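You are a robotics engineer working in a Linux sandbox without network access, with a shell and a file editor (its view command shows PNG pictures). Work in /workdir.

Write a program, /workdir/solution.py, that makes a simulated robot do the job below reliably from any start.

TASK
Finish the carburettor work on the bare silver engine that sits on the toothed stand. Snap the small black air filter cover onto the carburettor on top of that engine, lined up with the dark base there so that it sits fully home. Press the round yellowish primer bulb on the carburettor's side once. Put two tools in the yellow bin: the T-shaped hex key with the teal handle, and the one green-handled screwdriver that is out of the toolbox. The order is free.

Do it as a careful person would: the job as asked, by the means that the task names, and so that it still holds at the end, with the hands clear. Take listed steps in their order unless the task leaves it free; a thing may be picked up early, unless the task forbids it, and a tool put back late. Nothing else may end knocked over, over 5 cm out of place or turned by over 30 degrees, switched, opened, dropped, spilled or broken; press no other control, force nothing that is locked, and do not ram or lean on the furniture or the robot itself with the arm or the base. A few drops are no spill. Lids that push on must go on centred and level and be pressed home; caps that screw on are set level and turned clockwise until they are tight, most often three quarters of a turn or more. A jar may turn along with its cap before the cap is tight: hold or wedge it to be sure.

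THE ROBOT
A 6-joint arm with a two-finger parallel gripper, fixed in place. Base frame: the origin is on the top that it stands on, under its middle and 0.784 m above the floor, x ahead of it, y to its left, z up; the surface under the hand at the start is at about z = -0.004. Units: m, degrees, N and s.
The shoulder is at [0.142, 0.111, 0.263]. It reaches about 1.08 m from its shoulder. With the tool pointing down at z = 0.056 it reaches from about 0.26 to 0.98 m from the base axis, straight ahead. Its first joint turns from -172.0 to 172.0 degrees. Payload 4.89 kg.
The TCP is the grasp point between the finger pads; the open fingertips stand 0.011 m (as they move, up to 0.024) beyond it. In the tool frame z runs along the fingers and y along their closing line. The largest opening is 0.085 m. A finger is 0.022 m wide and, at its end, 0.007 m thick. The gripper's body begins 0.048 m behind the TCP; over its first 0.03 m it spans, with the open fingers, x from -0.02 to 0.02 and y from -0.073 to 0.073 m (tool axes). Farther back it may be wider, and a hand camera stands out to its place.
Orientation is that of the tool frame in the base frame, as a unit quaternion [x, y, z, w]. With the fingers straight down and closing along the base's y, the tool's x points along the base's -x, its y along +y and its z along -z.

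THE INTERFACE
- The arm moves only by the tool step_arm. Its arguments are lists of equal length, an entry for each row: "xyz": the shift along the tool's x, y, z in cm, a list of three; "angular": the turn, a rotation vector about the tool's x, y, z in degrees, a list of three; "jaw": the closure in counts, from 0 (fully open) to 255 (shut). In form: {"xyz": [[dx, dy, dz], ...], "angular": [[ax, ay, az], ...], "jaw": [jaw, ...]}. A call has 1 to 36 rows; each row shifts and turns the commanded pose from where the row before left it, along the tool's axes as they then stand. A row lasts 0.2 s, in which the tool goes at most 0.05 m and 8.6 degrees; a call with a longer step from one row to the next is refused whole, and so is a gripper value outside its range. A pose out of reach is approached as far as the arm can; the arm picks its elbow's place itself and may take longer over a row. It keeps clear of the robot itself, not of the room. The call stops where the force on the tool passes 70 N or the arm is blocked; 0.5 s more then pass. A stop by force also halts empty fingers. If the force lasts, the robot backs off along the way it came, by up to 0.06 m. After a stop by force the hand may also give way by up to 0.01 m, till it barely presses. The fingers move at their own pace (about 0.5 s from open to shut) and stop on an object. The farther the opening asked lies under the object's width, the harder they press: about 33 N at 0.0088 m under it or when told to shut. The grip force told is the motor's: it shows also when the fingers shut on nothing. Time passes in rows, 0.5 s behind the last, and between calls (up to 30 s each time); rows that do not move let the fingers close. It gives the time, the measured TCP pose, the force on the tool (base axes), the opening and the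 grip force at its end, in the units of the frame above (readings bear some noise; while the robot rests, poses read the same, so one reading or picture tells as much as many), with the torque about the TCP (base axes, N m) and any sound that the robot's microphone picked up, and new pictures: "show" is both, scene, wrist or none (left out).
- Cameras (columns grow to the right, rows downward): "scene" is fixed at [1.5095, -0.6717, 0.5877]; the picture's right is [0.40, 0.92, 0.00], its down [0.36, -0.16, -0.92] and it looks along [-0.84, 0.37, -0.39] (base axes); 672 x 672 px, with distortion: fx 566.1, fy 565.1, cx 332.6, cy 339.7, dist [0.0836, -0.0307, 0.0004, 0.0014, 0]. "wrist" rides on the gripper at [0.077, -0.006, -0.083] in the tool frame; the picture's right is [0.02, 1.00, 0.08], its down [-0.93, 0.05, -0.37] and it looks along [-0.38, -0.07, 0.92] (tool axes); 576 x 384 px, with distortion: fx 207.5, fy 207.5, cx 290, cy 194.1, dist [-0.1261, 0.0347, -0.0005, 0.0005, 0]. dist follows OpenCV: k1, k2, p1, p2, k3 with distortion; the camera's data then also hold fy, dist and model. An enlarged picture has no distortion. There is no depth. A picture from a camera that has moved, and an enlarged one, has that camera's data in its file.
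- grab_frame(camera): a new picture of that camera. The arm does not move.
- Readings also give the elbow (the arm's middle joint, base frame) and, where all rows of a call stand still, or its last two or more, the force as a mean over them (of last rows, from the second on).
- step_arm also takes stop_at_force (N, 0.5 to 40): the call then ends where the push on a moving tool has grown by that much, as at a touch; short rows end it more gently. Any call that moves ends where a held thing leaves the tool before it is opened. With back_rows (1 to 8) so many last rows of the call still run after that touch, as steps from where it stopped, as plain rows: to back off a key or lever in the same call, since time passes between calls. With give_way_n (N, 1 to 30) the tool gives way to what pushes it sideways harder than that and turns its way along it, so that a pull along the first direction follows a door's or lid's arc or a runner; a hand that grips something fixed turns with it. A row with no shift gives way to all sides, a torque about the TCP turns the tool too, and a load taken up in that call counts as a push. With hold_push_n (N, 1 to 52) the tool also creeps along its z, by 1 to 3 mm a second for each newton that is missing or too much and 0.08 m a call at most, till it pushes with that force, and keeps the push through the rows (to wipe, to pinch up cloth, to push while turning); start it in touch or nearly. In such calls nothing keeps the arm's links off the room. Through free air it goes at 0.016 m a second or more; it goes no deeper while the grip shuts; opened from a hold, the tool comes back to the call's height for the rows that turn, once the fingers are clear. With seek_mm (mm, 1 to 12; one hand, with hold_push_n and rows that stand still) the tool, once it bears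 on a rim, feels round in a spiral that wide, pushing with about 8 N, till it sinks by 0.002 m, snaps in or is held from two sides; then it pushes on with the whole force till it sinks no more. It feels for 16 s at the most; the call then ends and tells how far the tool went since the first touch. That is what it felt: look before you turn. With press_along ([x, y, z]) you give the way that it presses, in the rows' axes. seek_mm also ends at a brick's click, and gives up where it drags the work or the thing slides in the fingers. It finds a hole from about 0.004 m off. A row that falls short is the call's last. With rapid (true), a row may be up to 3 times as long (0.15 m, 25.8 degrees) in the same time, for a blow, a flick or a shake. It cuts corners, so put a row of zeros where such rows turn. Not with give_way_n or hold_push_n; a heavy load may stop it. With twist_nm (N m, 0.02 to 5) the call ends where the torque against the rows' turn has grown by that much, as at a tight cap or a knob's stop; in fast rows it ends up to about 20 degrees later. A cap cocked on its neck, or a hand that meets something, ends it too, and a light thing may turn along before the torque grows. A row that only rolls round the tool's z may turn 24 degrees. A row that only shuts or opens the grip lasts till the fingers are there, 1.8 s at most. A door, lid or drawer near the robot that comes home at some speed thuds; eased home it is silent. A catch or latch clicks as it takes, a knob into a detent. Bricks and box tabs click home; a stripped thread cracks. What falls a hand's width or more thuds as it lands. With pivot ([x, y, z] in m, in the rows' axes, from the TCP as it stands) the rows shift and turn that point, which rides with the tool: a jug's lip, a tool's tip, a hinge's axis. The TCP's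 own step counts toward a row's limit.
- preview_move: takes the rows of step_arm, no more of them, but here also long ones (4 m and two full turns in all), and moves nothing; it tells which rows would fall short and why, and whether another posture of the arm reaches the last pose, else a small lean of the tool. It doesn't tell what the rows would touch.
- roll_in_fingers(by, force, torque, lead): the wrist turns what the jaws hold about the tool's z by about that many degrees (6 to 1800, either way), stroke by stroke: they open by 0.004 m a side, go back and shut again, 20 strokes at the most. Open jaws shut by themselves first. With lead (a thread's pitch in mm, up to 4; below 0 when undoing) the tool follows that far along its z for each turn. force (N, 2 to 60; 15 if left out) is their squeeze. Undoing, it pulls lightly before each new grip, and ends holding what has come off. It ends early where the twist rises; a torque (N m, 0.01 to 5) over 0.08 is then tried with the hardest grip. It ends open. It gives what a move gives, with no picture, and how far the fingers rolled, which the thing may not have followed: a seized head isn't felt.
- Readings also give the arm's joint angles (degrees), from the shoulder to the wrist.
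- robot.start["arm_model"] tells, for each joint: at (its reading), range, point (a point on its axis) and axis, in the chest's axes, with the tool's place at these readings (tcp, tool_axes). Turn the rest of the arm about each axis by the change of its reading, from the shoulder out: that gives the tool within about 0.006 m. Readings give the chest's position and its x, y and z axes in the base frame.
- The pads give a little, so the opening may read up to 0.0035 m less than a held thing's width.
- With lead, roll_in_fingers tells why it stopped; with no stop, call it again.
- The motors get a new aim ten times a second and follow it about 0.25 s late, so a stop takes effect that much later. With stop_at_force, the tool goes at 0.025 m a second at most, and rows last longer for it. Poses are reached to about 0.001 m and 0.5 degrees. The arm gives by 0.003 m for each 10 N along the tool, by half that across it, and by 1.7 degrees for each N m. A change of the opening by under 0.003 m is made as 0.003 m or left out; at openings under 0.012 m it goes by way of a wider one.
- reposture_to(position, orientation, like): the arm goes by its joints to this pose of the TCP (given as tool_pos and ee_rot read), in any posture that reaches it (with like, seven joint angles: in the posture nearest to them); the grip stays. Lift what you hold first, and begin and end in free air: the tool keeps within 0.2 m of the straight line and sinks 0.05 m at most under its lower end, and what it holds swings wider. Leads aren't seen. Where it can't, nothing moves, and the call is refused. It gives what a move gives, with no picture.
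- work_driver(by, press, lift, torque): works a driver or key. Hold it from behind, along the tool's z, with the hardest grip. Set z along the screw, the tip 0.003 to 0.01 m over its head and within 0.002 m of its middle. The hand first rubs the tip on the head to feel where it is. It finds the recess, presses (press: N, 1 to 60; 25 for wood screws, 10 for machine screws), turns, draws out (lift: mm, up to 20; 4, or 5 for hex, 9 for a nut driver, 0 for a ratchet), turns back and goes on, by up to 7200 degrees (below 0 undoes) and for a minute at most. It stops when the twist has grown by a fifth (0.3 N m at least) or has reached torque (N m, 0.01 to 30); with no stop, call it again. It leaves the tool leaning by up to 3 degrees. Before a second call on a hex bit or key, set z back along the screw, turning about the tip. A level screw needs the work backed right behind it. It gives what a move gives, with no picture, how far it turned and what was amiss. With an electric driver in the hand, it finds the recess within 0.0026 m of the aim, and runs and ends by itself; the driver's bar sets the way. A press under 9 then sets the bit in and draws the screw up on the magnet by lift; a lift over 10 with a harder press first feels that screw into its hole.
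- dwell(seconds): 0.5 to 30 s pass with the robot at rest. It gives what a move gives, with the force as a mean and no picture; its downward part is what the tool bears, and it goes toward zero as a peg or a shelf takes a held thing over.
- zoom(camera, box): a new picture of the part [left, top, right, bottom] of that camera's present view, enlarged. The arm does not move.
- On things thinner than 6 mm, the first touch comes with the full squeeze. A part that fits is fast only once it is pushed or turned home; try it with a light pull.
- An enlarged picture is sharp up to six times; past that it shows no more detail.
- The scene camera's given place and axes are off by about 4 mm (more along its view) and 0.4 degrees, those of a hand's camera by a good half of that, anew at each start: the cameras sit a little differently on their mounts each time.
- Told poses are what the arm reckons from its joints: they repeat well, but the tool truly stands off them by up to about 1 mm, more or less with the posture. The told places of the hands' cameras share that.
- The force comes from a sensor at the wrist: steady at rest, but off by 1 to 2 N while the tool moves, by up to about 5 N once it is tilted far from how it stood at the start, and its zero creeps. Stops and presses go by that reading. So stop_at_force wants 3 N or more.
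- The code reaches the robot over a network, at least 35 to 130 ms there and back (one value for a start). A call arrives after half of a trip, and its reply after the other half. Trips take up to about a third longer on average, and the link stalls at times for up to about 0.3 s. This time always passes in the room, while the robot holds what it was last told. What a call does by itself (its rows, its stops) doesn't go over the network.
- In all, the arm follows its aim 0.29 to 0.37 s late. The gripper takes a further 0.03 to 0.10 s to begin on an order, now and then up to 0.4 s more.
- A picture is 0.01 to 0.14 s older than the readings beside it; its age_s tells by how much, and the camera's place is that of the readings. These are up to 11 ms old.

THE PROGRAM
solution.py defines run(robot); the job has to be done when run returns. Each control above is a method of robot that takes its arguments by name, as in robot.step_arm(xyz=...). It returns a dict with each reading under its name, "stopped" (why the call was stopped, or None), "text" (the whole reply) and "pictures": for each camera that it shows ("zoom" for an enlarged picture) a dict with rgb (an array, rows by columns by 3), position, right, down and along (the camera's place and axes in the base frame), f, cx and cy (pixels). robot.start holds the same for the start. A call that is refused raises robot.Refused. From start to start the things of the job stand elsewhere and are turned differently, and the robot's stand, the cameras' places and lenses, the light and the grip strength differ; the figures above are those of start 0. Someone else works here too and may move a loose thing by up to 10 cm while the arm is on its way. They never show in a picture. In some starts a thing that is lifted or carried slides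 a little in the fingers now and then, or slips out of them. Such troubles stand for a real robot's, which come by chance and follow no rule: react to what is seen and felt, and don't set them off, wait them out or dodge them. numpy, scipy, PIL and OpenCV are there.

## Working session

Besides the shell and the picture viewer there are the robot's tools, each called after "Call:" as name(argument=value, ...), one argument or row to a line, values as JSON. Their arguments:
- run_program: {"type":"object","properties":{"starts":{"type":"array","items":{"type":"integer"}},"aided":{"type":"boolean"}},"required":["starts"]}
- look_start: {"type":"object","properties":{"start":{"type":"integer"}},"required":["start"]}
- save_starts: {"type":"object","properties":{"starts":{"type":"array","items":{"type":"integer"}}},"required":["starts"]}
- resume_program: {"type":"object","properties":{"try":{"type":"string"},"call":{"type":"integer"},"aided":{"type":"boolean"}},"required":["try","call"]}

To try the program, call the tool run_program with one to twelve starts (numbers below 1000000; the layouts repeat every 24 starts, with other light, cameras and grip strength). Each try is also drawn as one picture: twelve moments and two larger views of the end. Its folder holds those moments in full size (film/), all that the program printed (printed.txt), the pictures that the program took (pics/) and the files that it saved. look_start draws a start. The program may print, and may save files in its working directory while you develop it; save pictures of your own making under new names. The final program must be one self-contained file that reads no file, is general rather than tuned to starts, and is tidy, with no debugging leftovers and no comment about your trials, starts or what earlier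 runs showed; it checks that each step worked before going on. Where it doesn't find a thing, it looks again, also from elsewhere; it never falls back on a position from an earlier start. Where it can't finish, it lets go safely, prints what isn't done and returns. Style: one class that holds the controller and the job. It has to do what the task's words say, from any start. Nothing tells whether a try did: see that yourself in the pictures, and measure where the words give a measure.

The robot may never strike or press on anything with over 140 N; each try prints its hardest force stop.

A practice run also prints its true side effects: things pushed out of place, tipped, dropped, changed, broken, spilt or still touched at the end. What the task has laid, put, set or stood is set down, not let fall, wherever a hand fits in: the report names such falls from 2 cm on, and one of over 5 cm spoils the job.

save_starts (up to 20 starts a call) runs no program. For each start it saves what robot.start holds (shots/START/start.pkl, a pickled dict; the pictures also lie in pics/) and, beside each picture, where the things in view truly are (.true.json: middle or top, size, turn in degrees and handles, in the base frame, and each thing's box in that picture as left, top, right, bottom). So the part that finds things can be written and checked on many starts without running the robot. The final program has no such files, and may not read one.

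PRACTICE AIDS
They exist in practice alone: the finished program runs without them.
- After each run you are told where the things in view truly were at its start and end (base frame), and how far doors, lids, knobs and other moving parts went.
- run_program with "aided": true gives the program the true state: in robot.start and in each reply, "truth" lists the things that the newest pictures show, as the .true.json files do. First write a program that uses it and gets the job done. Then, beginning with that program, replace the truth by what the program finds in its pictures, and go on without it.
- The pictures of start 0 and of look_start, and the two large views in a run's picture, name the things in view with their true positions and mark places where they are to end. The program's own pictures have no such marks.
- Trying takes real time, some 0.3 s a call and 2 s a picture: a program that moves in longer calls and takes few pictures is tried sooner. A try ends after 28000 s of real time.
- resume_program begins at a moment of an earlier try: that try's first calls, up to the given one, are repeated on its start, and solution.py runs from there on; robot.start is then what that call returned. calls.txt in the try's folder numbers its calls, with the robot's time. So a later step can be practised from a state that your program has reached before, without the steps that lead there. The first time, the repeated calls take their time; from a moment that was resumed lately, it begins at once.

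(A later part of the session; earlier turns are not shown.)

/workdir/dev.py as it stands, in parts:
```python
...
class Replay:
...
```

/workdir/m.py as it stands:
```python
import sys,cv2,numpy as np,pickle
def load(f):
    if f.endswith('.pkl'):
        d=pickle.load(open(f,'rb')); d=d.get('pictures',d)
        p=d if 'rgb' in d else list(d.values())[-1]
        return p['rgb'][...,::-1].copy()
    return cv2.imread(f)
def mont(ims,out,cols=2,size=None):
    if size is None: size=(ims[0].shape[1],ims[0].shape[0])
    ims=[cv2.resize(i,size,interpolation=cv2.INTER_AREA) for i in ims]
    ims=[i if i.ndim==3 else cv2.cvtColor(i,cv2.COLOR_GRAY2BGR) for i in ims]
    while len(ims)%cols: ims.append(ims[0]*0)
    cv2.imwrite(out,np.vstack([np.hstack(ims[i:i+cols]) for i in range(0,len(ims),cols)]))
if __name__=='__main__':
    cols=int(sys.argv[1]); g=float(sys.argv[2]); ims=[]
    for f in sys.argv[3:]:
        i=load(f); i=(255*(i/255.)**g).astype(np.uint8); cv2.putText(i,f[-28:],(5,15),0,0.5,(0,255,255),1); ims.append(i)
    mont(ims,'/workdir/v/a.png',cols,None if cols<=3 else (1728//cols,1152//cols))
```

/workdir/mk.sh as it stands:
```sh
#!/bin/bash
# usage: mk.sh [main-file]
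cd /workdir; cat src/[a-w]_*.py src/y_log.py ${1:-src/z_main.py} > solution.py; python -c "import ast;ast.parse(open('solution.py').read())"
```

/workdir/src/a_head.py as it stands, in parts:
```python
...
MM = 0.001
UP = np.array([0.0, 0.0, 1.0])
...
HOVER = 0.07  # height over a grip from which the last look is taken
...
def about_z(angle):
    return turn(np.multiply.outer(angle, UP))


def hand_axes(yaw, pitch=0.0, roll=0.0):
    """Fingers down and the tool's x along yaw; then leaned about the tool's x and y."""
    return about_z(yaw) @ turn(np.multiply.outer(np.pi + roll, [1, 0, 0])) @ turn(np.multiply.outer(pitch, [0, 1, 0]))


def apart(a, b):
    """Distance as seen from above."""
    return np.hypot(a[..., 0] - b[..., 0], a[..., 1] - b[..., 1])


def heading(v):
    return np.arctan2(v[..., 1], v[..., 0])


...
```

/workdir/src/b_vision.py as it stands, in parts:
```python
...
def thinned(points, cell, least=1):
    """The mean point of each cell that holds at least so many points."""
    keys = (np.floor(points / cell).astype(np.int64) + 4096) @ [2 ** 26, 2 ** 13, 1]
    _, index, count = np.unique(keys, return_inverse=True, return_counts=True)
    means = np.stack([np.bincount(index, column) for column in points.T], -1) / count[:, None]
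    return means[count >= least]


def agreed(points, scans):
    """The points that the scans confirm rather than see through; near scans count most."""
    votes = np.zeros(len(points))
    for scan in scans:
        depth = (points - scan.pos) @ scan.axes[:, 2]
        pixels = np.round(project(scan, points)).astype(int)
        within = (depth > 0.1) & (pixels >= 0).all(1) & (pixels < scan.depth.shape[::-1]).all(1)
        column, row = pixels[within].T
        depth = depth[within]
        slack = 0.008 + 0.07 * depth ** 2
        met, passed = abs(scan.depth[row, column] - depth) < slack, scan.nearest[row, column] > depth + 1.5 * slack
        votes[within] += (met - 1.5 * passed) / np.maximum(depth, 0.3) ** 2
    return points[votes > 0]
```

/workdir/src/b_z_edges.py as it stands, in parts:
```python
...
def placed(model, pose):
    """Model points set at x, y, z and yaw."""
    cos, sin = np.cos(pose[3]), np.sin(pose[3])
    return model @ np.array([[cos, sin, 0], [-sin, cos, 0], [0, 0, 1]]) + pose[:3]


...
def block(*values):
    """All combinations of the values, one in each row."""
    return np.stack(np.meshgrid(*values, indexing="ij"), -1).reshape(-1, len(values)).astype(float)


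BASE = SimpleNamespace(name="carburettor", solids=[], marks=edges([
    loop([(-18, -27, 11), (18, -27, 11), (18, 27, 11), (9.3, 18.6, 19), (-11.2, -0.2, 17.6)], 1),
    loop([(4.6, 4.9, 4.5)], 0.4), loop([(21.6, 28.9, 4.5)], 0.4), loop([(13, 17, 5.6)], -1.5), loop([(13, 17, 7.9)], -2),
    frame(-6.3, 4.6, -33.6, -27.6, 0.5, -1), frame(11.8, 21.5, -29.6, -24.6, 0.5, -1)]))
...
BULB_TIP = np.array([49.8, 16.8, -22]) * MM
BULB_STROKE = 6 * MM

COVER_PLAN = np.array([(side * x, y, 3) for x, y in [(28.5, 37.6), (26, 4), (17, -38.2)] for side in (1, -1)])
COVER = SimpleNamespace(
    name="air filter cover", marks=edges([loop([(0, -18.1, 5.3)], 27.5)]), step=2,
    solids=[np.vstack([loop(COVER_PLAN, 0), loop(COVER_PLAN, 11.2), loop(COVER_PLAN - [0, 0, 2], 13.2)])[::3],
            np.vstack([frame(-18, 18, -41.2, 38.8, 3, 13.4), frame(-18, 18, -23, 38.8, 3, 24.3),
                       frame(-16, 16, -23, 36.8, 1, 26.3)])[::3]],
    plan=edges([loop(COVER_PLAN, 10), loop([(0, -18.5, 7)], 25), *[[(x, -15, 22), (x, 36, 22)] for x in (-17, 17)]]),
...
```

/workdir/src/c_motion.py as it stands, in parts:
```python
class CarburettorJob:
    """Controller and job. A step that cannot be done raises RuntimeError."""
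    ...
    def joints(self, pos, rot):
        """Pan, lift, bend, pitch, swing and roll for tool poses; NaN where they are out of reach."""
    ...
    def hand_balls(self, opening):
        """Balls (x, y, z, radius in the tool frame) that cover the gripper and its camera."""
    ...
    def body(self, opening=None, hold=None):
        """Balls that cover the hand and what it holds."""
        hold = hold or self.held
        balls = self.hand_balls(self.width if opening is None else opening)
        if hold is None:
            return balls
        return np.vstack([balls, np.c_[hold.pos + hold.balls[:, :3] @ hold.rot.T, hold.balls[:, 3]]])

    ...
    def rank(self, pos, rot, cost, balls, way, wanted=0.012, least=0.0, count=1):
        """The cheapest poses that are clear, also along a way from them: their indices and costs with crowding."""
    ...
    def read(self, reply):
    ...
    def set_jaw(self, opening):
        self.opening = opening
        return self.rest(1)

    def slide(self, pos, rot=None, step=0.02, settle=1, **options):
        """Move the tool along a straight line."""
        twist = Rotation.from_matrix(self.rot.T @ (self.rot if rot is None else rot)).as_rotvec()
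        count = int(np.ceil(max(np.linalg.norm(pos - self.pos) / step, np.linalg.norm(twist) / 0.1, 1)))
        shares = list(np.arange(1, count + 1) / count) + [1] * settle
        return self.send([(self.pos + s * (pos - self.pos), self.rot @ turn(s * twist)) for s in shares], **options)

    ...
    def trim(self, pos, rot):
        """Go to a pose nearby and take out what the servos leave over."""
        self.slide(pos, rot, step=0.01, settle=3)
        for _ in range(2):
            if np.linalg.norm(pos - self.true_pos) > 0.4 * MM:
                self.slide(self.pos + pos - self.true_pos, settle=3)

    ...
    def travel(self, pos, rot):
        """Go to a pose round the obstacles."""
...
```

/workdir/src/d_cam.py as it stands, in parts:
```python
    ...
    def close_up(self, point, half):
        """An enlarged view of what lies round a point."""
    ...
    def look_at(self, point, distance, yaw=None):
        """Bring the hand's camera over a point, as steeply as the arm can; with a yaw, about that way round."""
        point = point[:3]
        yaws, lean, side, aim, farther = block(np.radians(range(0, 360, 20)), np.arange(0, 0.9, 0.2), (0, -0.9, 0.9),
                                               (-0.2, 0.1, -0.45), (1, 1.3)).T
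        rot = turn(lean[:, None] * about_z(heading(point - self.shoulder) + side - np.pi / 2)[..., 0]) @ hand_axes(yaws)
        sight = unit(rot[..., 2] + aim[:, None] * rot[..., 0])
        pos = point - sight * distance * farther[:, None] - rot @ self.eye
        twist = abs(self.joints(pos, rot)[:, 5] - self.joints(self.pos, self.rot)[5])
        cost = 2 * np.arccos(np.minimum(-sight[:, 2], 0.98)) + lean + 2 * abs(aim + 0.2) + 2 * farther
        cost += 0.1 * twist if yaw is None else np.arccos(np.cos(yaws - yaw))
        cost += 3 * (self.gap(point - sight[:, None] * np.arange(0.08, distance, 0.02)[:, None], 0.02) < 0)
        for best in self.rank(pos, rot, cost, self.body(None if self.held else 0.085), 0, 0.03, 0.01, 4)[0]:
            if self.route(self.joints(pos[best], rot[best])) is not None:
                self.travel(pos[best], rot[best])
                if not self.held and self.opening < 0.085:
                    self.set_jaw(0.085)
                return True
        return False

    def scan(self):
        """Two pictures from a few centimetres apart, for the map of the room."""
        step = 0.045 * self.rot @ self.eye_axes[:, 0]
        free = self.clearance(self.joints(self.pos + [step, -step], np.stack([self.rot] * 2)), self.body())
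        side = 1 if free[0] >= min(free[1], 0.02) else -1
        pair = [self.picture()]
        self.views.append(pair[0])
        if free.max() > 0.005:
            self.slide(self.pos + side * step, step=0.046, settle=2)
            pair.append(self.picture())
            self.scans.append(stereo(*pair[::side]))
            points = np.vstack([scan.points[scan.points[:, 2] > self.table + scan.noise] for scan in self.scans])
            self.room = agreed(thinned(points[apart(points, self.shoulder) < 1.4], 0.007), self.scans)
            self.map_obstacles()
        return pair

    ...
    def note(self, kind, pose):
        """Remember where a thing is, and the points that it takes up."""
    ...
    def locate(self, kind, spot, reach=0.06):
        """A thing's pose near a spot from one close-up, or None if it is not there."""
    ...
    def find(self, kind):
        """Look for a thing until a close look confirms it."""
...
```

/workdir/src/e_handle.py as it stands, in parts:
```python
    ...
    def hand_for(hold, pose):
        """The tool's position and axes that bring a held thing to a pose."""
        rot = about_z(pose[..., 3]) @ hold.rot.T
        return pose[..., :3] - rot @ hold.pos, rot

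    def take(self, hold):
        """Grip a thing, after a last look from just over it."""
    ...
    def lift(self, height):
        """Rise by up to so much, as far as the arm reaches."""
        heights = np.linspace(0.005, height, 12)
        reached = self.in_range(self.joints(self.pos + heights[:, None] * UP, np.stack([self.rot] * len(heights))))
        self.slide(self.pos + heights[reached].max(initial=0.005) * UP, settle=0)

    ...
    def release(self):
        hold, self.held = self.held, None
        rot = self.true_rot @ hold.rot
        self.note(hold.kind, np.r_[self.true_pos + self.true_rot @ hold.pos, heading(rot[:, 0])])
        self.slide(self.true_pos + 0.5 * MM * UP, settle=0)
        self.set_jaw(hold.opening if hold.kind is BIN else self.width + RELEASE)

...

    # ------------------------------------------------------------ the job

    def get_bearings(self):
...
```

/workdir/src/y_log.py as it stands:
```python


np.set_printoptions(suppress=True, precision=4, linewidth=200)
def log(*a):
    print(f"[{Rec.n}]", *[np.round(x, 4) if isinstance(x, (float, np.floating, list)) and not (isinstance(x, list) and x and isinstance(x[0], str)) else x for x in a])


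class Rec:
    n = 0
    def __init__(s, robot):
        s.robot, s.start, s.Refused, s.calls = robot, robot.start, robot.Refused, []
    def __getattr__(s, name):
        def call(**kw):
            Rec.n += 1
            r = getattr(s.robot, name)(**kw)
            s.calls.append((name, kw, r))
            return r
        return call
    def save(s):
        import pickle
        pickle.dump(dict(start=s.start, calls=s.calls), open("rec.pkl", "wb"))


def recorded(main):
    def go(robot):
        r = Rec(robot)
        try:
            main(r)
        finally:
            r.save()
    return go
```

```bash
cd /workdir && python - <<'EOF'
p='src/b_vision.py'; s=open(p).read()
s=s.replace('''    return points[votes > 0]
''','''    return points[votes > 0]


def standing(scans, table):
    """The points of what stands on the bench, without the specks that wrong matches leave."""
    everything, noise = np.vstack([scan.points for scan in scans]), np.hstack([scan.noise for scan in scans])
    points = agreed(thinned(everything[(everything[:, 2] > table + noise) & (noise < 0.15)], 0.007), scans)
    near = cKDTree(everything[:, :2]).query(points[:, :2], 16)[1]
    raised = np.average(everything[near, 2] > table + 0.01, weights=noise[near] ** -2, axis=1)
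    points = points[(raised > 0.7) | (points[:, 2] > table + 0.05)]
    return points[cKDTree(points).query(points, [12])[0][:, 0] < 0.04]
''')
open(p,'w').write(s)
p='src/d_cam.py'; s=open(p).read()
s=s.replace('''            points = np.vstack([scan.points[scan.points[:, 2] > self.table + scan.noise] for scan in self.scans])
            self.room = agreed(thinned(points[apart(points, self.shoulder) < 1.4], 0.007), self.scans)
''','''            self.room = standing(self.scans, self.table)
''')
s=s.replace('''lean + 2 * abs(aim + 0.2) + 2 * farther''','''lean + 2 * farther
        cost += 9 * abs(aim - 0.1) if self.held else 2 * abs(aim + 0.2)''')
open(p,'w').write(s)
p='src/b_z_edges.py'; s=open(p).read()
s=s.replace('''BULB_STROKE = 6 * MM
''','''BULB_STROKE = 6 * MM
SEAT = np.array([0, 0, 2 * MM, np.pi])  # the cover's pose on its base
''')
open(p,'w').write(s)
p='src/e_handle.py'; s=open(p).read()
a=s.index('    # ------------------------------------------------------------ the job')
open(p,'w').write(s[:a])
open('src/f_job.py','w').write(s[a:]+'''
    def press_bulb(self):
        """Push the bulb in once with the side of the shut fingers."""
        base = self.poses[BASE.name]
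        inward = -about_z(base[3])[:, 0]
        flip, lean = block((0, np.pi), np.radians(range(-40, 41, 4))).T
        rot = about_z(base[3]) @ hand_axes(flip, 0, lean)
        pos = placed(BULB_TIP, base) - 0.011 * inward - 0.016 * rot[..., 2]
        cost = abs(lean) + 0.02 * abs(self.joints(pos, rot)[:, 5] - self.joints(self.pos, self.rot)[5])
        cost += np.maximum(0.5 - self.joints(pos, rot)[:, 2], 0)
        for best in self.rank(pos - 0.008 * inward, rot, cost, self.body(0), 0.05 * UP)[0]:
            pos, rot = pos[best], rot[best]
            self.set_jaw(0)
            self.travel(pos - 0.008 * inward + 0.05 * UP, rot)
            if self.slide(pos - 0.008 * inward, step=0.005, settle=3, stop_at_force=5):
                raise RuntimeError("the fingers met something beside the bulb")
            self.free_force, self.heard = self.force, []
            self.slide(pos + (BULB_STROKE + MM) * inward, step=MM, settle=3)
            for _ in range(3):
                if not self.sounded("click"):
                    self.slide(self.pos + MM * inward, settle=3)
            push = (self.free_force - self.force) @ inward
            log("bulb", self.heard, push, (self.true_pos - pos) @ inward, lean[best])
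            self.slide(pos - 0.008 * inward, step=0.004, settle=0)
            self.lift(0.05)
            if self.sounded("click") or push > 3:
                return
        self.find(BASE)
        raise RuntimeError("the fingers did not get to the bulb")

    def sounded(self, sound):
        return any(sound in heard for heard in self.heard)

    def seating(self, hold):
        """The tool pose that sets the held cover on its base, as position, axes and cost; or None."""
        pos, rot = self.hand_for(hold, self.poses[BASE.name] + SEAT)
        cost = np.maximum(0.5 - self.joints(pos, rot)[2:3], 0)
        for total in self.rank(pos[None] + 0.015 * UP, rot[None], cost, self.hand_balls(hold.opening), 0.025 * UP)[1]:
            return pos, rot, total
        return None

    def fit_cover(self):
        """Set the cover on its base and snap it home."""
        if not self.held:
            self.find(COVER)
            holds = self.holds(COVER, 40)
            plans = [(hold.cost + goal[2], hold) for hold in holds if (goal := self.seating(hold))]
            log("plans", [hold.cost for hold in holds[:8]], [plan[0] for plan in plans[:8]])
            self.take(min(plans, key=lambda plan: plan[0])[1])
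            self.close_up(self.pos, 0.06)
            self.lift(HOVER)
            self.close_up(self.pos, 0.06)
        pos, rot, _ = self.seating(self.held)
        base = self.poses[BASE.name]
        self.look_at(base, 0.16, heading(rot[:, 0]))
        seen = self.locate(BASE, base, 0.02)
        log("base moved", seen - base)
        self.note(BASE, seen)
        self.close_up(self.pos, 0.06)
        pos, rot, _ = self.seating(self.held)
        self.travel(pos + 0.03 * UP, rot)
        self.trim(pos + 0.008 * UP, rot)
        self.close_up(self.pos, 0.06)
        self.free_force, self.heard = self.force, []
        for _ in range(20):
            self.slide(self.pos - 1.5 * MM * UP, settle=2)
            log("seat", (self.true_pos - pos) * 1000, self.force - self.free_force, self.heard)
            if self.force[2] - self.free_force[2] > 35:
                break
        self.close_up(self.pos, 0.06)
        self.release()
        self.lift(0.04)
        self.close_up(seen, 0.06)
''')
EOF
cat > x1.py <<'EOF'
@recorded
def run(robot):
    j=CarburettorJob(robot)
    j.get_bearings()
    j.press_bulb()
    j.fit_cover()
EOF
./mk.sh x1.py
```

```text
(no output)
```

Call:
run_program(
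  starts=[16,13,0,18],
  aided=true,
)

```text
start 16: the program ran to its end; ended at 178 s after 112 calls; force stops 0; side effects: none; picture: runs/016_start16/film.png
truly, at the start (base frame, m): carburettor middle [0.427, -0.193, 0.263], turned 55.0 degrees; primer bulb middle [0.44, -0.152, 0.26], slid to -0.0 (shut 0.0, open 0.006); four millimetre tee hex key middle [0.468, 0.133, 0.003], turned 107.0 degrees; parts bin middle [0.674, -0.38, 0.053], turned -156.0 degrees; short green screwdriver middle [0.657, 0.003, 0.002], turned -57.0 degrees; right carburettor screw middle [0.417, -0.164, 0.26], turned 55.0 degrees; throttle lever middle [0.408, -0.156, 0.26], turned to -0.0 degrees (shut 0.0, open 60.0); choke lever middle [0.456, -0.217, 0.272], turned to 0.0 degrees (shut 0.0, open 40.0); left carburettor screw middle [0.427, -0.192, 0.26], turned 55.0 degrees; intake block middle [0.422, -0.178, 0.235], turned 55.0 degrees; starter cup middle [0.448, -0.206, 0.196], turned to 0.0 degrees (shut 0.0, open 360.0); bare engine middle [0.433, -0.199, 0.199], turned 55.0 degrees; spark plug middle [0.369, -0.132, 0.184], turned 55.0 degrees; stop switch wire middle [0.349, -0.256, 0.206]; sprocket engine stand middle [0.432, -0.184, 0.064], turned 90.0 degrees; ignition lead middle [0.544, 0.219, 0.125]
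truly, at the end (base frame, m): carburettor middle [0.427, -0.194, 0.263], turned 54.0 degrees; primer bulb middle [0.44, -0.154, 0.26], slid to -0.0 (shut 0.0, open 0.006); four millimetre tee hex key middle [0.468, 0.133, 0.003], turned 107.0 degrees; parts bin middle [0.674, -0.38, 0.053], turned -156.0 degrees; short green screwdriver middle [0.657, 0.003, 0.002], turned -57.0 degrees; air filter cover middle [0.432, -0.203, 0.296], turned -126.0 degrees; choke lever middle [0.455, -0.218, 0.272], turned to 0.0 degrees (shut 0.0, open 40.0); intake block middle [0.422, -0.179, 0.235], turned 55.0 degrees; starter cup middle [0.448, -0.206, 0.196], turned to 0.0 degrees (shut 0.0, open 360.0); bare engine middle [0.433, -0.199, 0.199], turned 55.0 degrees; stop switch wire middle [0.349, -0.256, 0.206]; sprocket engine stand middle [0.432, -0.184, 0.064], turned 90.0 degrees; oily cotton rag middle [0.643, -0.129, 0.008]
truly, parts that move: primer bulb slides from 0 (shut) to 6 (open) mm: -0 at the start, -0 to 4.4 on the way, -0 at the end; throttle lever turns from 0 (shut) to 60 (open) degrees: -0 at the start, -0 to -0 on the way, -0 at the end; choke lever turns from 0 (shut) to 40 (open) degrees: 0 at the start, 0 to 0 on the way, 0 at the end; starter cup turns from 0 (shut) to 360 (open) degrees: 0 at the start, 0 to 0 on the way, 0 at the end
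[37] base [ 0.4304 -0.1982  0.2809  0.9535] 1.2068
[39] base [ 0.4285 -0.2007  0.2812  0.952 ] 1.4584
[41] base [ 0.4299 -0.1974  0.2812  0.954 ] 1.315
[43] base [ 0.4269 -0.1972  0.2814  0.9509] 1.3704
[43] mount [-1.5103 -0.5928 -0.8147  1.5131 -1.2582  0.5187] res 0.7551
[57] table -0.0083 -0.0059 True
[62] bulb ['click'] 5.0818 0.0055 0.0
[70] air filter cover [ 0.2726 -0.3371 -0.0059  1.6234] 1.2706 1
[70] plans [0.     0.1257 0.2629 0.3    0.4257 0.4272 0.5152 0.5152] [0.     0.1257 0.2629 0.3    0.4257 0.4272 0.5152 0.5152]
[72] air filter cover [ 0.274  -0.3367 -0.0059  1.6232] 1.2991 1
[76] gripped air filter cover 0.0556 [ 0.16 -0.38  0.23] 32.2 [ 0.0014 -0.001  -0.0001]
[82] base [ 0.4273 -0.1995  0.2839  0.9378] 1.2405
[82] base moved [-0.001  -0.0009 -0.0001 -0.0139]
[89] seat [ 0.3771 -0.2952  6.9156] [0.02 0.1  0.15] []
[90] seat [ 0.4771 -0.2952  5.1156] [-0.1   0.07  0.03] []
[91] seat [ 0.3771 -0.4952  3.9156] [-0.15  0.2   0.12] []
[92] seat [ 0.3771 -0.2952  2.1156] [-0.22  0.02  0.15] []
[93] seat [ 0.5771 -0.4952  1.0156] [-0.25  0.    0.25] []
[94] seat [ 0.3771 -0.2952 -0.5844] [-0.12  0.05  0.23] []
[95] seat [ 0.4771 -0.2952 -2.4844] [0.03 0.04 0.37] []
[96] seat [ 0.4771 -0.2952 -3.7844] [-0.24  0.13  0.8 ] []
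[97] seat [ 0.4771 -0.3952 -4.1844] [-0.96  0.34  4.51] []
[98] seat [ 0.6771 -0.4952 -4.2844] [-1.55  0.69  8.01] []
[99] seat [ 0.9771 -0.5952 -3.9844] [-2.63  1.49 10.9 ] []
[100] seat [ 0.8771 -0.4952 -3.9844] [-1.18  0.2  13.05] []
[101] seat [ 0.8771 -0.4952 -4.0844] [-1.54  0.37 17.71] []
[102] seat [ 0.9771 -0.5952 -4.0844] [-1.98  0.73 20.42] []
[103] seat [ 0.9771 -0.5952 -4.2844] [-2.74  1.5  25.04] []
[104] seat [ 0.9771 -0.6952 -4.4844] [-3.    2.14 27.57] []
[105] seat [ 0.8771 -0.5952 -4.8844] [-3.24  2.75 30.02] []
[106] seat [ 0.7771 -0.6952 -5.9844] [-4.17  3.78 33.31] []
[107] seat [ 0.8771 -0.7952 -5.9844] [-4.29  3.86 35.48] []

start 13: the program ran to its end; ended at 157 s after 104 calls; force stops 0; side effects: none; picture: runs/016_start13/film.png
truly, at the start (base frame, m): carburettor middle [0.863, 0.365, 0.264], turned -37.0 degrees; primer bulb middle [0.903, 0.35, 0.261], slid to -0.0 (shut 0.0, open 0.006); four millimetre tee hex key middle [1.064, -0.073, 0.003], turned 80.0 degrees; parts bin middle [0.515, -0.047, 0.06], turned -99.0 degrees; short green screwdriver middle [0.737, -0.056, 0.003], turned 37.0 degrees
truly, at the end (base frame, m): carburettor middle [0.862, 0.366, 0.264], turned -38.0 degrees; primer bulb middle [0.902, 0.351, 0.261], slid to -0.0 (shut 0.0, open 0.006); four millimetre tee hex key middle [1.064, -0.073, 0.003], turned 80.0 degrees; parts bin middle [0.515, -0.047, 0.06], turned -99.0 degrees; short green screwdriver middle [0.737, -0.056, 0.003], turned 37.0 degrees; air filter cover middle [0.854, 0.362, 0.296], turned 142.0 degrees; choke lever middle [0.837, 0.339, 0.273], turned to 0.0 degrees (shut 0.0, open 40.0); throttle lever middle [0.899, 0.384, 0.261], turned to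 -0.0 degrees (shut 0.0, open 60.0); intake block middle [0.877, 0.37, 0.236], turned -37.0 degrees; starter cup middle [0.848, 0.345, 0.197], turned to 0.0 degrees (shut 0.0, open 360.0); bare engine middle [0.856, 0.359, 0.2], turned -37.0 degrees; stop switch wire middle [0.803, 0.445, 0.207]; spark plug middle [0.925, 0.421, 0.185], turned -37.0 degrees; sprocket engine stand middle [0.871, 0.36, 0.065], turned -2.0 degrees; oily cotton rag middle [0.918, 0.147, 0.009]
truly, parts that move: primer bulb slides from 0 (shut) to 6 (open) mm: -0 at the start, -0 to 4.3 on the way, -0 at the end; choke lever turns from 0 (shut) to 40 (open) degrees: 0 at the start, 0 to 0 on the way, 0 at the end; starter cup turns from 0 (shut) to 360 (open) degrees: 0 at the start, 0 to 0 on the way, 0 at the end; throttle lever turns from 0 (shut) to 60 (open) degrees: -0 at the start, -0 to -0 on the way, -0 at the end; teal pliers handle turns from 0 (shut) to 32 (open) degrees: -0 at the start, -0 to -0 on the way, -0 at the end; red pliers handle turns from 0 (shut) to 32 (open) degrees: 0 at the start, 0 to 0 on the way, 0 at the end
[29] base [0.859  0.3644 0.2892 5.6262] 1.2382
[31] base [0.8592 0.3648 0.2887 5.6275] 1.4918
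[33] base [0.8549 0.3645 0.2886 5.6276] 1.2715
[35] base [0.8543 0.3628 0.2882 5.6275] 1.5305
[35] mount [-2.4794 -0.9144  4.9415  1.5587 -0.2204 -1.2432] res 1.6472
[48] table -0.0057 -0.0042 True
[53] bulb ['click'] 4.8646 0.0053 -0.2793
[61] air filter cover [ 0.7259  0.5267 -0.0042  6.1504] 1.4405 1
[61] plans [0.137  0.1745 0.3    0.4207 0.4368 0.4433 0.5077 0.5677] [0.6889 0.9661 0.9661 0.9987 1.0599 1.0599 1.3404 1.3404]
[63] air filter cover [ 0.7255  0.525  -0.0042  6.1564] 1.3945 1
[67] gripped air filter cover 0.0526 [-0.82 -0.33  2.77] 27.4 [ 0.0008  0.0003 -0.0008]
[73] base [0.856  0.3652 0.2853 5.6206] 1.4008
[73] base moved [-0.0011  0.0008  0.0003 -0.0078]
[80] seat [-0.8377  0.1691  6.8054] [-0.06 -0.15  0.23] []
[81] seat [-0.6377  0.1691  4.9054] [-0.03 -0.15  0.13] []
[82] seat [-0.5377  0.0691  3.6054] [-0.04 -0.57  0.27] []
[83] seat [-0.6377  0.1691  1.8054] [ 0.15 -0.22  0.  ] []
[84] seat [-0.4377  0.0691  0.6054] [-0.07  0.15  0.34] []
[85] seat [-0.5377  0.0691 -0.7946] [ 0.35 -0.01  1.35] []
[86] seat [-0.5377 -0.0309 -0.8946] [0.25 0.02 4.02] []
[87] seat [-0.5377 -0.0309 -0.8946] [0.21 0.07 5.75] []
[88] seat [-0.4377 -0.1309 -0.9946] [0.12 0.18 8.71] []
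[89] seat [-0.4377 -0.1309 -0.9946] [ 0.11  0.19 10.49] []
[90] seat [-0.3377 -0.2309 -1.0946] [-0.02  0.25 13.5 ] []
[91] seat [-0.2377 -0.4309 -1.1946] [-0.03  0.28 15.09] []
[92] seat [-0.2377 -0.4309 -1.3946] [-0.14  0.35 17.88] []
[93] seat [-0.3377 -0.4309 -4.2946] [-0.97 -0.24 14.98] []
[94] seat [-0.3377 -0.4309 -4.2946] [-0.77 -0.25 16.37] []
[95] seat [-0.4377 -0.4309 -4.2946] [-0.72 -0.25 19.52] []
[96] seat [-0.4377 -0.4309 -4.2946] [-0.75 -0.24 21.3 ] []
[97] seat [-0.4377 -0.4309 -4.2946] [-0.81 -0.21 24.4 ] []
[98] seat [-0.4377 -0.4309 -4.2946] [-0.79 -0.18 26.06] []
[99] seat [-0.4377 -0.4309 -4.2946] [-0.83 -0.15 29.14] []

start 0: the program ran to its end; ended at 148 s after 101 calls; force stops 0; side effects: none; picture: runs/016_start0/film.png
truly, at the start (base frame, m): carburettor middle [0.447, -0.259, 0.265], turned 48.0 degrees; primer bulb middle [0.465, -0.22, 0.262], slid to -0.0 (shut 0.0, open 0.006); four millimetre tee hex key middle [0.871, 0.029, 0.004], turned -132.0 degrees; parts bin middle [0.805, -0.599, 0.055], turned -68.0 degrees; short green screwdriver middle [0.485, -0.471, 0.004], turned -172.0 degrees; throttle lever middle [0.432, -0.221, 0.262], turned to -0.0 degrees (shut 0.0, open 60.0); right carburettor screw middle [0.44, -0.23, 0.262], turned 48.0 degrees; left carburettor screw middle [0.447, -0.259, 0.262], turned 48.0 degrees; choke lever middle [0.473, -0.286, 0.274], turned to 0.0 degrees (shut 0.0, open 40.0); intake block middle [0.444, -0.244, 0.237], turned 48.0 degrees; spark plug middle [0.396, -0.192, 0.185], turned 48.0 degrees; bare engine middle [0.452, -0.266, 0.201], turned 48.0 degrees; starter cup middle [0.466, -0.275, 0.197], turned to 0.0 degrees (shut 0.0, open 360.0); stop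 switch wire middle [0.363, -0.313, 0.207]; sprocket engine stand middle [0.453, -0.251, 0.066], turned 83.0 degrees
truly, at the end (base frame, m): carburettor middle [0.446, -0.26, 0.265], turned 48.0 degrees; primer bulb middle [0.464, -0.221, 0.262], slid to -0.0 (shut 0.0, open 0.006); four millimetre tee hex key middle [0.871, 0.029, 0.004], turned -132.0 degrees; parts bin middle [0.805, -0.599, 0.055], turned -68.0 degrees; short green screwdriver middle [0.485, -0.471, 0.004], turned -172.0 degrees; air filter cover middle [0.449, -0.269, 0.297], turned -133.0 degrees; choke lever middle [0.472, -0.287, 0.274], turned to 0.0 degrees (shut 0.0, open 40.0); right carburettor screw middle [0.44, -0.231, 0.262], turned 48.0 degrees; throttle lever middle [0.431, -0.221, 0.262], turned to -0.0 degrees (shut 0.0, open 60.0); intake block middle [0.444, -0.245, 0.237], turned 48.0 degrees; starter cup middle [0.466, -0.275, 0.197], turned to 0.0 degrees (shut 0.0, open 360.0); bare engine middle [0.452, -0.266, 0.201], turned 48.0 degrees; stop switch wire middle [0.363, -0.313, 0.207]; sprocket engine stand middle [0.453, -0.251, 0.066], turned 83.0 degrees; oily cotton rag middle [0.669, -0.22, 0.01]
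truly, parts that move: primer bulb slides from 0 (shut) to 6 (open) mm: -0 at the start, -0 to 4.2 on the way, -0 at the end; throttle lever turns from 0 (shut) to 60 (open) degrees: -0 at the start, -0 to -0 on the way, -0 at the end; choke lever turns from 0 (shut) to 40 (open) degrees: 0 at the start, 0 to 0 on the way, 0 at the end; starter cup turns from 0 (shut) to 360 (open) degrees: 0 at the start, 0 to 0 on the way, 0 at the end
[29] base [ 0.451  -0.2676  0.2788  0.8404] 1.1849
[31] base [ 0.4447 -0.2681  0.2789  0.8379] 1.4664
[33] base [ 0.4492 -0.267   0.2825  0.84  ] 1.0563
[35] base [ 0.4493 -0.2617  0.2791  0.8371] 1.3382
[35] mount [ 0.2792 -2.3908 -2.3324  4.3003 -3.6654  1.186 ] res 4.7439
[46] table -0.0087 -0.0042 True
[51] bulb ['click'] 4.6836 0.0052 0.0
[59] air filter cover [ 0.2768 -0.3869 -0.0042  1.4724] 1.238 1
[59] plans [0.015  0.1382 0.2359 0.3    0.4257 0.4883 0.5527 0.6271] [0.015  0.1382 0.2359 0.3    0.4257 0.5527 0.6271 0.7371]
[61] air filter cover [ 0.2775 -0.386  -0.0042  1.4752] 1.4212 1
[65] gripped air filter cover 0.0561 [-0.43 -0.23  0.43] 33.0 [0.0003 0.0001 0.0003]
[71] base [ 0.4457 -0.266   0.2843  0.8242] 1.2371
[71] base moved [-0.0017 -0.0008 -0.001  -0.012 ]
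[78] seat [0.1666 0.0875 6.2325] [ 0.05  0.03 -0.01] []
[79] seat [0.1666 0.2875 5.1325] [-0.09 -0.01 -0.32] []
[80] seat [0.1666 0.1875 2.6325] [-0.38  0.   -0.22] []
[81] seat [0.3666 0.0875 1.6325] [-0.14  0.18 -0.5 ] []
[82] seat [0.3666 0.1875 1.0325] [-0.04  0.01  1.05] []
[83] seat [ 0.4666 -0.0125  0.9325] [-0.4   0.35  4.92] []
[84] seat [ 0.3666 -0.1125  0.8325] [0.15 0.48 8.86] []
[85] seat [ 0.5666 -0.7125  1.0325] [-0.88  0.74 11.82] []
[86] seat [ 0.1666 -0.7125 -2.4675] [-0.28  0.47 10.1 ] []
[87] seat [-0.0334 -0.5125 -2.5675] [-1.25 -0.01 13.19] []
[88] seat [ 0.1666 -0.8125 -2.5675] [-1.44  1.05 16.12] []
[89] seat [ 0.1666 -0.6125 -2.6675] [-1.26 -1.16 17.8 ] []
[90] seat [ 0.2666 -0.8125 -2.6675] [-3.6   2.79 23.14] []
[91] seat [ 0.2666 -0.7125 -2.7675] [-2.94  0.45 24.57] []
[92] seat [ 0.1666 -0.6125 -3.1675] [-3.77  1.5  28.64] []
[93] seat [ 0.2666 -0.4125 -3.7675] [-3.98  2.65 29.64] []
[94] seat [ 0.1666 -0.4125 -4.4675] [-4.87  3.   32.33] []
[95] seat [ 0.1666 -0.6125 -4.4675] [-3.89  5.35 34.25] []
[96] seat [ 0.2666 -0.6125 -4.5675] [-5.67  3.82 38.67] []

start 18: the program crashed; ended at 57 s after 36 calls; force stops 0; side effects: none; picture: runs/016_start18/film.png
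truly, at the start (base frame, m): carburettor middle [0.35, -0.81, 0.262], turned -130.0 degrees; primer bulb middle [0.334, -0.849, 0.258], slid to -0.0 (shut 0.0, open 0.006); four millimetre tee hex key middle [0.033, -1.108, 0.001], turned -108.0 degrees; parts bin middle [0.1, -0.329, 0.05], turned 83.0 degrees; short green screwdriver middle [0.145, -0.731, 0.001], turned -143.0 degrees
truly, at the end (base frame, m): carburettor middle [0.35, -0.81, 0.262], turned -130.0 degrees; primer bulb middle [0.334, -0.849, 0.258], slid to -0.0 (shut 0.0, open 0.006); four millimetre tee hex key middle [0.033, -1.108, 0.001], turned -108.0 degrees; parts bin middle [0.1, -0.329, 0.05], turned 83.0 degrees; short green screwdriver middle [0.145, -0.731, 0.001], turned -143.0 degrees; oily cotton rag middle [0.13, -0.856, 0.007]; choke lever middle [0.324, -0.784, 0.271], turned to 0.0 degrees (shut 0.0, open 40.0); starter cup middle [0.331, -0.795, 0.194], turned to 0.0 degrees (shut 0.0, open 360.0)
truly, parts that move: primer bulb slides from 0 (shut) to 6 (open) mm: -0 at the start, -0 to -0 on the way, -0 at the end; choke lever turns from 0 (shut) to 40 (open) degrees: 0 at the start, 0 to 0 on the way, 0 at the end; starter cup turns from 0 (shut) to 360 (open) degrees: 0 at the start, 0 to 0 on the way, 0 at the end; red pliers handle turns from 0 (shut) to 32 (open) degrees: 0 at the start, 0 to 0 on the way, 0 at the end; throttle lever turns from 0 (shut) to 60 (open) degrees: -0 at the start, -0 to -0 on the way, -0 at the end
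[29] base [ 0.3463 -0.8048  0.2838  4.0162] 1.2367
[31] base [ 0.3476 -0.8037  0.2841  4.0164] 1.4765
[33] base [ 0.3487 -0.8053  0.2845  4.015 ] 1.4284
[35] base [ 0.3512 -0.8037  0.2836  4.0157] 1.5197
[35] mount [ 0.3692 -2.6432  3.3276  3.7895  0.9285 -1.3505] res 1.3216
Traceback (most recent call last):
  File "solution.py", line 1207, in go
    main(r)
    ~~~~^^^
  File "solution.py", line 1214, in run
    j.get_bearings()
    ~~~~~~~~~~~~~~^^
  File "solution.py", line 1064, in get_bearings
    self.feel_bench()
    ~~~~~~~~~~~~~~~^^
  File "solution.py", line 884, in feel_bench
    self.travel(spots[best] + 0.13 * UP, rot[best])
    ~~~~~~~~~~~^^^^^^^^^^^^^^^^^^^^^^^^^^^^^^^^^^^^
  File "solution.py", line 646, in travel
    raise RuntimeError(f"stopped on the way: {stop}")
RuntimeError: stopped on the way: the arm fell short
```

```bash
cd /workdir && cat > t.py <<'EOF'
from dev import *
for s in (16,13,0):
    R=Replay(s); print('--',s)
    for i,(n,k,r) in enumerate(R.calls):
        T=r.get('truth') or []
        T={t['name']:t for t in T} if isinstance(T,list) else T
        if r.get('heard'): print(i+1,r['heard'])
        if i>55 and n=='zoom': print(i+1,[(k[:6],T[k]['centre'],T[k].get('foot_top_z'),T[k].get('yaw')) for k in ('air filter cover','carburettor') if k in T])
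print(R.calls[85][2]['text']); print(T['air filter cover'])
R=Replay(18); print(R.calls[-1][2]['text'], R.calls[-3][2]['text'])
EOF
python t.py; grep -l snap runs/00*/printed.txt; grep -B6 -A4 snap runs/009_start0/printed.txt | cut -c1-220 | head -60
```

```text
-- 16
62 click
70 [('air fi', [0.272, -0.337, 0.007], [-0.006, 0.021], 93.0), ('carbur', [0.426, -0.193, 0.263], [0.245, 0.282], 54.0)]
72 [('air fi', [0.272, -0.337, 0.007], [-0.006, 0.021], 93.0), ('carbur', [0.426, -0.193, 0.263], [0.245, 0.282], 54.0)]
77 [('air fi', [0.272, -0.338, 0.007], [-0.006, 0.021], 93.0), ('carbur', [0.426, -0.193, 0.263], [0.245, 0.282], 54.0)]
79 [('air fi', [0.271, -0.338, 0.077], [0.063, 0.091], 93.0), ('carbur', [0.426, -0.193, 0.263], [0.245, 0.282], 54.0)]
82 [('air fi', [0.366, -0.137, 0.35], [0.336, 0.363], -130.0), ('carbur', [0.426, -0.193, 0.263], [0.245, 0.282], 54.0)]
83 [('air fi', [0.366, -0.137, 0.35], [0.336, 0.363], -130.0), ('carbur', [0.426, -0.193, 0.263], [0.245, 0.282], 54.0)]
88 [('air fi', [0.431, -0.202, 0.307], [0.294, 0.321], -126.0), ('carbur', [0.426, -0.193, 0.263], [0.245, 0.282], 54.0)]
108 [('air fi', [0.432, -0.203, 0.295], [0.28, 0.31], -126.0), ('carbur', [0.427, -0.194, 0.263], [0.244, 0.283], 54.0)]
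112 [('air fi', [0.432, -0.203, 0.296], [0.282, 0.309], -126.0), ('carbur', [0.427, -0.194, 0.263], [0.245, 0.282], 54.0)]
-- 13
53 click
61 [('air fi', [0.725, 0.527, 0.008], [-0.005, 0.022], -8.0), ('carbur', [0.862, 0.366, 0.264], [0.246, 0.283], -38.0)]
63 [('air fi', [0.725, 0.527, 0.008], [-0.005, 0.022], -8.0), ('carbur', [0.862, 0.366, 0.264], [0.246, 0.283], -38.0)]
68 [('air fi', [0.726, 0.527, 0.008], [-0.005, 0.022], -8.0), ('carbur', [0.862, 0.366, 0.264], [0.246, 0.283], -38.0)]
70 [('air fi', [0.726, 0.527, 0.076], [0.063, 0.09], -8.0), ('carbur', [0.862, 0.366, 0.264], [0.246, 0.283], -38.0)]
73 [('air fi', [0.868, 0.413, 0.371], [0.345, 0.396], 148.0), ('carbur', [0.862, 0.366, 0.264], [0.246, 0.283], -38.0)]
74 [('air fi', [0.868, 0.413, 0.371], [0.345, 0.396], 148.0), ('carbur', [0.862, 0.366, 0.264], [0.246, 0.283], -38.0)]
79 [('air fi', [0.854, 0.363, 0.308], [0.294, 0.322], 142.0), ('carbur', [0.862, 0.366, 0.264], [0.246, 0.283], -38.0)]
100 [('air fi', [0.854, 0.363, 0.296], [0.282, 0.31], 142.0), ('carbur', [0.862, 0.366, 0.264], [0.245, 0.283], -38.0)]
104 [('air fi', [0.854, 0.362, 0.296], [0.283, 0.31], 142.0), ('carbur', [0.862, 0.366, 0.264], [0.246, 0.283], -38.0)]
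-- 0
51 click
59 [('air fi', [0.276, -0.386, 0.009], [-0.004, 0.023], 84.0), ('carbur', [0.446, -0.26, 0.265], [0.247, 0.284], 48.0)]
61 [('air fi', [0.276, -0.386, 0.009], [-0.004, 0.023], 84.0), ('carbur', [0.446, -0.26, 0.265], [0.247, 0.284], 48.0)]
66 [('air fi', [0.276, -0.386, 0.009], [-0.004, 0.023], 84.0), ('carbur', [0.446, -0.26, 0.265], [0.247, 0.284], 48.0)]
68 [('air fi', [0.276, -0.386, 0.079], [0.066, 0.093], 84.0), ('carbur', [0.446, -0.26, 0.265], [0.247, 0.284], 48.0)]
71 [('air fi', [0.382, -0.217, 0.353], [0.339, 0.367], -131.0), ('carbur', [0.446, -0.26, 0.265], [0.247, 0.284], 48.0)]
72 [('air fi', [0.382, -0.217, 0.353], [0.339, 0.367], -131.0), ('carbur', [0.446, -0.26, 0.265], [0.247, 0.284], 48.0)]
77 [('air fi', [0.448, -0.268, 0.308], [0.294, 0.321], -133.0), ('carbur', [0.446, -0.26, 0.265], [0.247, 0.284], 48.0)]
97 [('air fi', [0.449, -0.269, 0.297], [0.282, 0.312], -133.0), ('carbur', [0.447, -0.26, 0.265], [0.245, 0.284], 48.0)]
101 [('air fi', [0.449, -0.269, 0.297], [0.283, 0.311], -133.0), ('carbur', [0.446, -0.26, 0.265], [0.247, 0.284], 48.0)]
clock: 132.2
tool_pos: [0.44, -0.2613, 0.3049]
ee_rot: [0.931, -0.364, 0.001, 0.0]
contact_force: [-0.2, 0.3, 8.6]
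mean force: [-0.06, 0.63, 10.23]
wrist_torque: [0.0, -0.06, 0.02]
width: 0.0561
gripper_force: 32.8
joint angles: [-51.5, -3.4, 0.0, 114.4, 111.0, 89.9, 171.3]
elbow: [0.0498, 0.0238, 0.6869]
joints allow a turn about the tool's z of: [0.0, -340.0]
chest position: [-0.0, 0.0001, 0.2629]
chest axes: [[1.0, 0.0, 0.0001], [0.0, 1.0, -0.0001], [-0.0001, 0.0001, 1.0]]
{'name': 'air filter cover', 'centre': [0.449, -0.269, 0.297], 'size': [0.064, 0.082, 0.027], 'yaw': -133.0, 'tilt': 1, 'foot_top_z': [0.283, 0.311]}
clock: 57.3
tool_pos: [-0.0282, -0.5254, 0.1984]
ee_rot: [0.763, 0.647, 0.002, -0.001]
contact_force: [-0.3, 0.1, 0.1]
wrist_torque: [-0.02, -0.04, -0.01]
width: 0.0851
gripper_force: 0.1
joint angles: [-114.1, 14.0, 0.0, 112.8, 126.5, 90.0, -14.7]
elbow: [0.0239, -0.096, 0.6749]
out of reach, approached as far as the arm can: row 21 (row 21: the arm would meet the robot's body; short by 0.026 m and 0.0 degrees)
joints allow a turn about the tool's z of: [190.0, -160.0]
chest position: [-0.0, 0.0001, 0.263]
chest axes: [[1.0, 0.0, 0.0], [0.0, 1.0, 0.0], [0.0, 0.0, 1.0]] clock: 50.8
tool_pos: [0.3874, -0.7774, 0.344]
ee_rot: [-0.341, 0.94, 0.002, -0.001]
contact_force: [-0.4, 0.2, -0.2]
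mean force: [-0.6, -0.06, -0.06]
wrist_torque: [-0.05, -0.05, -0.01]
width: 0.0851
gripper_force: 0.0
joint angles: [-76.3, 55.5, 0.0, 22.3, 77.7, 90.1, -116.1]
elbow: [0.1499, -0.3389, 0.5039]
joints allow a turn about the tool's z of: [290.0, -50.0]
chest position: [-0.0, 0.0001, 0.263]
chest axes: [[1.0, 0.0, 0.0], [0.0, 1.0, 0.0], [0.0, 0.0, 1.0]]
runs/006_start0/printed.txt
runs/007_start0/printed.txt
runs/008_start0/printed.txt
```

```bash
cd /workdir && for r in 006 007 008; do echo == $r; grep -B7 -A5 -m2 snap runs/${r}_start0/printed.txt | cut -c1-200; done; cat runs/007_start0/solution.py | tail -50
```

```text
== 006
still [ 0.4392 -0.2591  0.3306] F [-0.1, -0.1, 3.3] T [0.07, 0.01, 0.0] w 0.036 33.2 None ['mean force: [-0.23, 0.12, 4.24]', 'stops so far: 1, the hardest at 70 N']
    carburettor [0.446, -0.259, 0.265] 48.0 0 [0.247, 0.284] None
    air filter cover [0.446, -0.266, 0.3] 49.0 0 [0.287, 0.314] None
still [ 0.4396 -0.2595  0.3303] F [-1.1, 1.0, 12.3] T [0.04, -0.05, 0.01] w 0.036 33.0 None ['mean force: [-0.78, 0.62, 10.97]', 'stops so far: 1, the hardest at 70 N']
    carburettor [0.446, -0.259, 0.265] 48.0 0 [0.246, 0.284] None
    air filter cover [0.447, -0.266, 0.3] 49.0 0 [0.286, 0.314] None
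still [ 0.4394 -0.2592  0.3294] F [-3.4, 3.0, 24.9] T [0.16, 0.02, 0.03] w 0.036 32.3 None ['mean force: [-2.88, 2.71, 22.92]', 'heard: snap', 'stops so far: 1, the hardest at 70 N']
    carburettor [0.446, -0.259, 0.265] 48.0 0 [0.246, 0.284] None
    air filter cover [0.447, -0.266, 0.299] 49.0 0 [0.285, 0.313] None
still [ 0.4394 -0.2594  0.3292] F [-4.5, 2.3, 46.4] T [0.17, 0.01, 0.07] w 0.036 32.5 None ['mean force: [-4.7, 2.86, 44.57]', 'stops so far: 1, the hardest at 70 N']
    carburettor [0.447, -0.26, 0.265] 47.0 0 [0.246, 0.284] None
    air filter cover [0.447, -0.266, 0.299] 48.0 0 [0.285, 0.313] None
== 007
    air filter cover [0.448, -0.266, 0.309] -132.0 0 [0.296, 0.323] None
move [ 0.4548 -0.2717  0.304 ] [ 0.4554 -0.2721  0.3307] F [0.0, 0.1, 1.0] T [0.03, -0.01, 0.01] w 0.036 33.3 stopped in row 7: the force on the tool changed by as much as was asked; the commanded pos
    carburettor [0.448, -0.26, 0.265] 49.0 0 [0.247, 0.284] None
    air filter cover [0.448, -0.266, 0.3] -132.0 0 [0.287, 0.314] None
still [ 0.4557 -0.2725  0.3305] F [-0.5, 0.9, 12.0] T [0.17, 0.07, 0.01] w 0.036 32.7 None ['mean force: [-0.53, 0.74, 10.89]', 'stops so far: 1, the hardest at 70 N']
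    carburettor [0.448, -0.26, 0.265] 49.0 0 [0.246, 0.284] None
    air filter cover [0.449, -0.267, 0.3] -132.0 0 [0.287, 0.314] None
still [ 0.4558 -0.2728  0.3294] F [-3.3, 0.6, 24.3] T [0.35, 0.19, 0.02] w 0.036 32.8 None ['mean force: [-2.12, 0.93, 22.67]', 'heard: snap', 'stops so far: 1, the hardest at 70 N']
    carburettor [0.448, -0.26, 0.265] 49.0 1 [0.246, 0.284] None
    air filter cover [0.449, -0.267, 0.299] -132.0 1 [0.285, 0.313] None
still [ 0.456  -0.2733  0.329 ] F [-3.7, 2.0, 47.2] T [0.48, 0.21, 0.01] w 0.036 33.0 None ['mean force: [-3.04, 1.89, 44.63]', 'stops so far: 1, the hardest at 70 N']
    carburettor [0.448, -0.26, 0.265] 49.0 1 [0.245, 0.284] None
    air filter cover [0.449, -0.267, 0.299] -132.0 1 [0.285, 0.313] None
== 008
(0, 0, 90) z 0.3305 0.3293 snap pop F [-4.3, 1.0, 33.3] [0.46, 0.21, 0.07] rel [-4.4589 -4.0148 34.    ] 91.0 1 carb [0.447, -0.26, 0.265] 48.0
(0, 0, 20) z 0.3308 0.3295 snap pop F [-4.4, 2.1, 33.1] [0.23, 0.05, 0.04] rel [-5.202  -4.6839 34.    ] 20.0 0 carb [0.447, -0.259, 0.265] 48.0
(0, 0, 10) z 0.3308 0.3293 snap pop F [-4.6, 4.3, 33.8] [0.26, 0.1, 0.04] rel [-5.1195 -4.774  34.    ] 11.0 0 carb [0.446, -0.259, 0.265] 47.0
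(0, 0, 5) z 0.3306 0.3293 snap pop F [-2.9, 1.9, 35.6] [0.22, 0.08, 0.05] rel [-4.3881 -4.092  34.    ] 5.0 0 carb [0.445, -0.259, 0.265] 47.0
(2, 0, 0) z 0.3307 0.3295 snap pop F [-6.4, -0.6, 33.8] [0.13, 0.18, 0.05] rel [-3.7061 -4.8233 34.    ] 0.0 0 carb [0.445, -0.259, 0.265] 47.0
(4, 0, 0) z 0.3275 0.3271 None None F [-1.8, 2.2, 33.8] [-0.03, 0.2, 0.0] rel [-0.8794 -4.9221 32.    ] 0.0 0 carb [0.446, -0.257, 0.265] 47.0
(-2, 0, 0) z 0.3307 0.3293 snap pop F [2.4, 2.3, 33.4] [0.27, -0.01, 0.0] rel [-4.3881 -4.092  34.    ] 0.0 1 carb [0.446, -0.258, 0.265] 47.0
        s.w=w=r['pictures']['wrist']
        s.cp=s.R.T@(w['position']-s.p); s.cR=s.R.T@np.array([w['right'],w['down'],w['along']]).T
    def take(s,r,tag=None):
        s.last=r; s.p=np.array(r['tool_pos']); s.R=Rot.from_quat(r['ee_rot']).as_matrix()
        if tag:
            ex=[l for l in r['text'].split('\n') if not l.startswith(('clock','tool_pos','ee_rot','contact_f','wrist_t','width','gripper_f','joint','elbow','chest','truth'))]
            print(tag,s.p,'F',r['contact_force'],'T',r['wrist_torque'],'w',r['width'],r['gripper_force'],r['stopped'],ex)
        return r
    def move(s,p,R=None,step=0.045,rv=None,**kw):
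        R=s.R if R is None else R; p=np.array(p,float)
        if rv is None: rv=Rot.from_matrix(s.R.T@R).as_rotvec()
        n=int(max(1,np.ceil(np.linalg.norm(p-s.p)/step),np.ceil(np.degrees(np.linalg.norm(rv))/8)))
        xyz=[];ang=[];Rc=s.R
        for i in range(n):
            xyz.append((Rc.T@(p-s.p)/n*100).tolist()); ang.append(np.degrees(rv/n).tolist()); Rc=Rc@Rot.from_rotvec(rv/n).as_matrix()
        return s.take(s.r.step_arm(xyz=xyz,angular=ang,jaw=[s.jaw]*n,**kw),'move %s'%p)
    def still(s,n=1,jaw=None,**kw):
        if jaw is not None: s.jaw=jaw
        return s.take(s.r.step_arm(xyz=[[0,0,0]]*n,angular=[[0,0,0]]*n,jaw=[s.jaw]*n,**kw),'still')
    def save(s,r,name):
        pickle.dump(r,open(f'{name}.pkl','wb'))
    def truth(s,r,*names):
        for t in r.get('truth',[]):
            if t['name'] in names: print('   ',t['name'],t['centre'],t.get('yaw'),t.get('tilt'),t.get('foot_top_z'),t.get('now'))
    def zoom(s,P,half,name,cam='wrist'):
        if cam=='wrist':
            Rc=s.R@s.cR; c=s.p+s.R@s.cp; w=s.w; W,H=576,384
        else:
            if not hasattr(s,'sc'): s.sc=s.r.grab_frame(camera='scene')['pictures']['scene']
            w=s.sc; Rc=np.array([w['right'],w['down'],w['along']]).T; c=w['position']; W,H=672,672
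        q=Rc.T@(np.array(P)-c); x=q[:2]/q[2]; r2=x@x; x=x*(1+w['dist'][0]*r2+w['dist'][1]*r2*r2)
        u=x*w['f']+[w['cx'],w['cy']]; h=half/q[2]*w['f']
        r=s.r.zoom(camera=cam,box=[max(0,int(u[0]-h)),max(0,int(u[1]-h)),min(W,int(u[0]+h)),min(H,int(u[1]+h))])
        s.save(r,name); s.truth(r,'air filter cover','carburettor'); return r
def run(robot):
    j=J(robot,255)
    B=np.array([0.447,-0.259,0.284])+Rz(48.3)@[-0.0043,-0.0043,0]
    T=B+Rz(48.3)@[0,-0.010,0]
    j.move(T+[0,0,0.10],down(-130))
    j.move(T+[0,0,0.10],down(48.3-270)); print(j.last['joint angles'])
    j.still()
    j.move(T+[0,0,0.055],down(48.3-270)); j.still()
    j.zoom(B,0.07,'a0','scene')
    j.move(T+[0,0,0.02],step=0.002,stop_at_force=6)
    j.zoom(B,0.07,'a1','scene')
    for i,f in enumerate((12,25,48)):
        j.still(8,hold_push_n=f)
        j.zoom(B,0.07,f'a{i+2}','scene')
    j.move(j.p+[0,0,0.03],step=0.002,stop_at_force=40)
    j.zoom(B,0.07,f'a5','scene')
```

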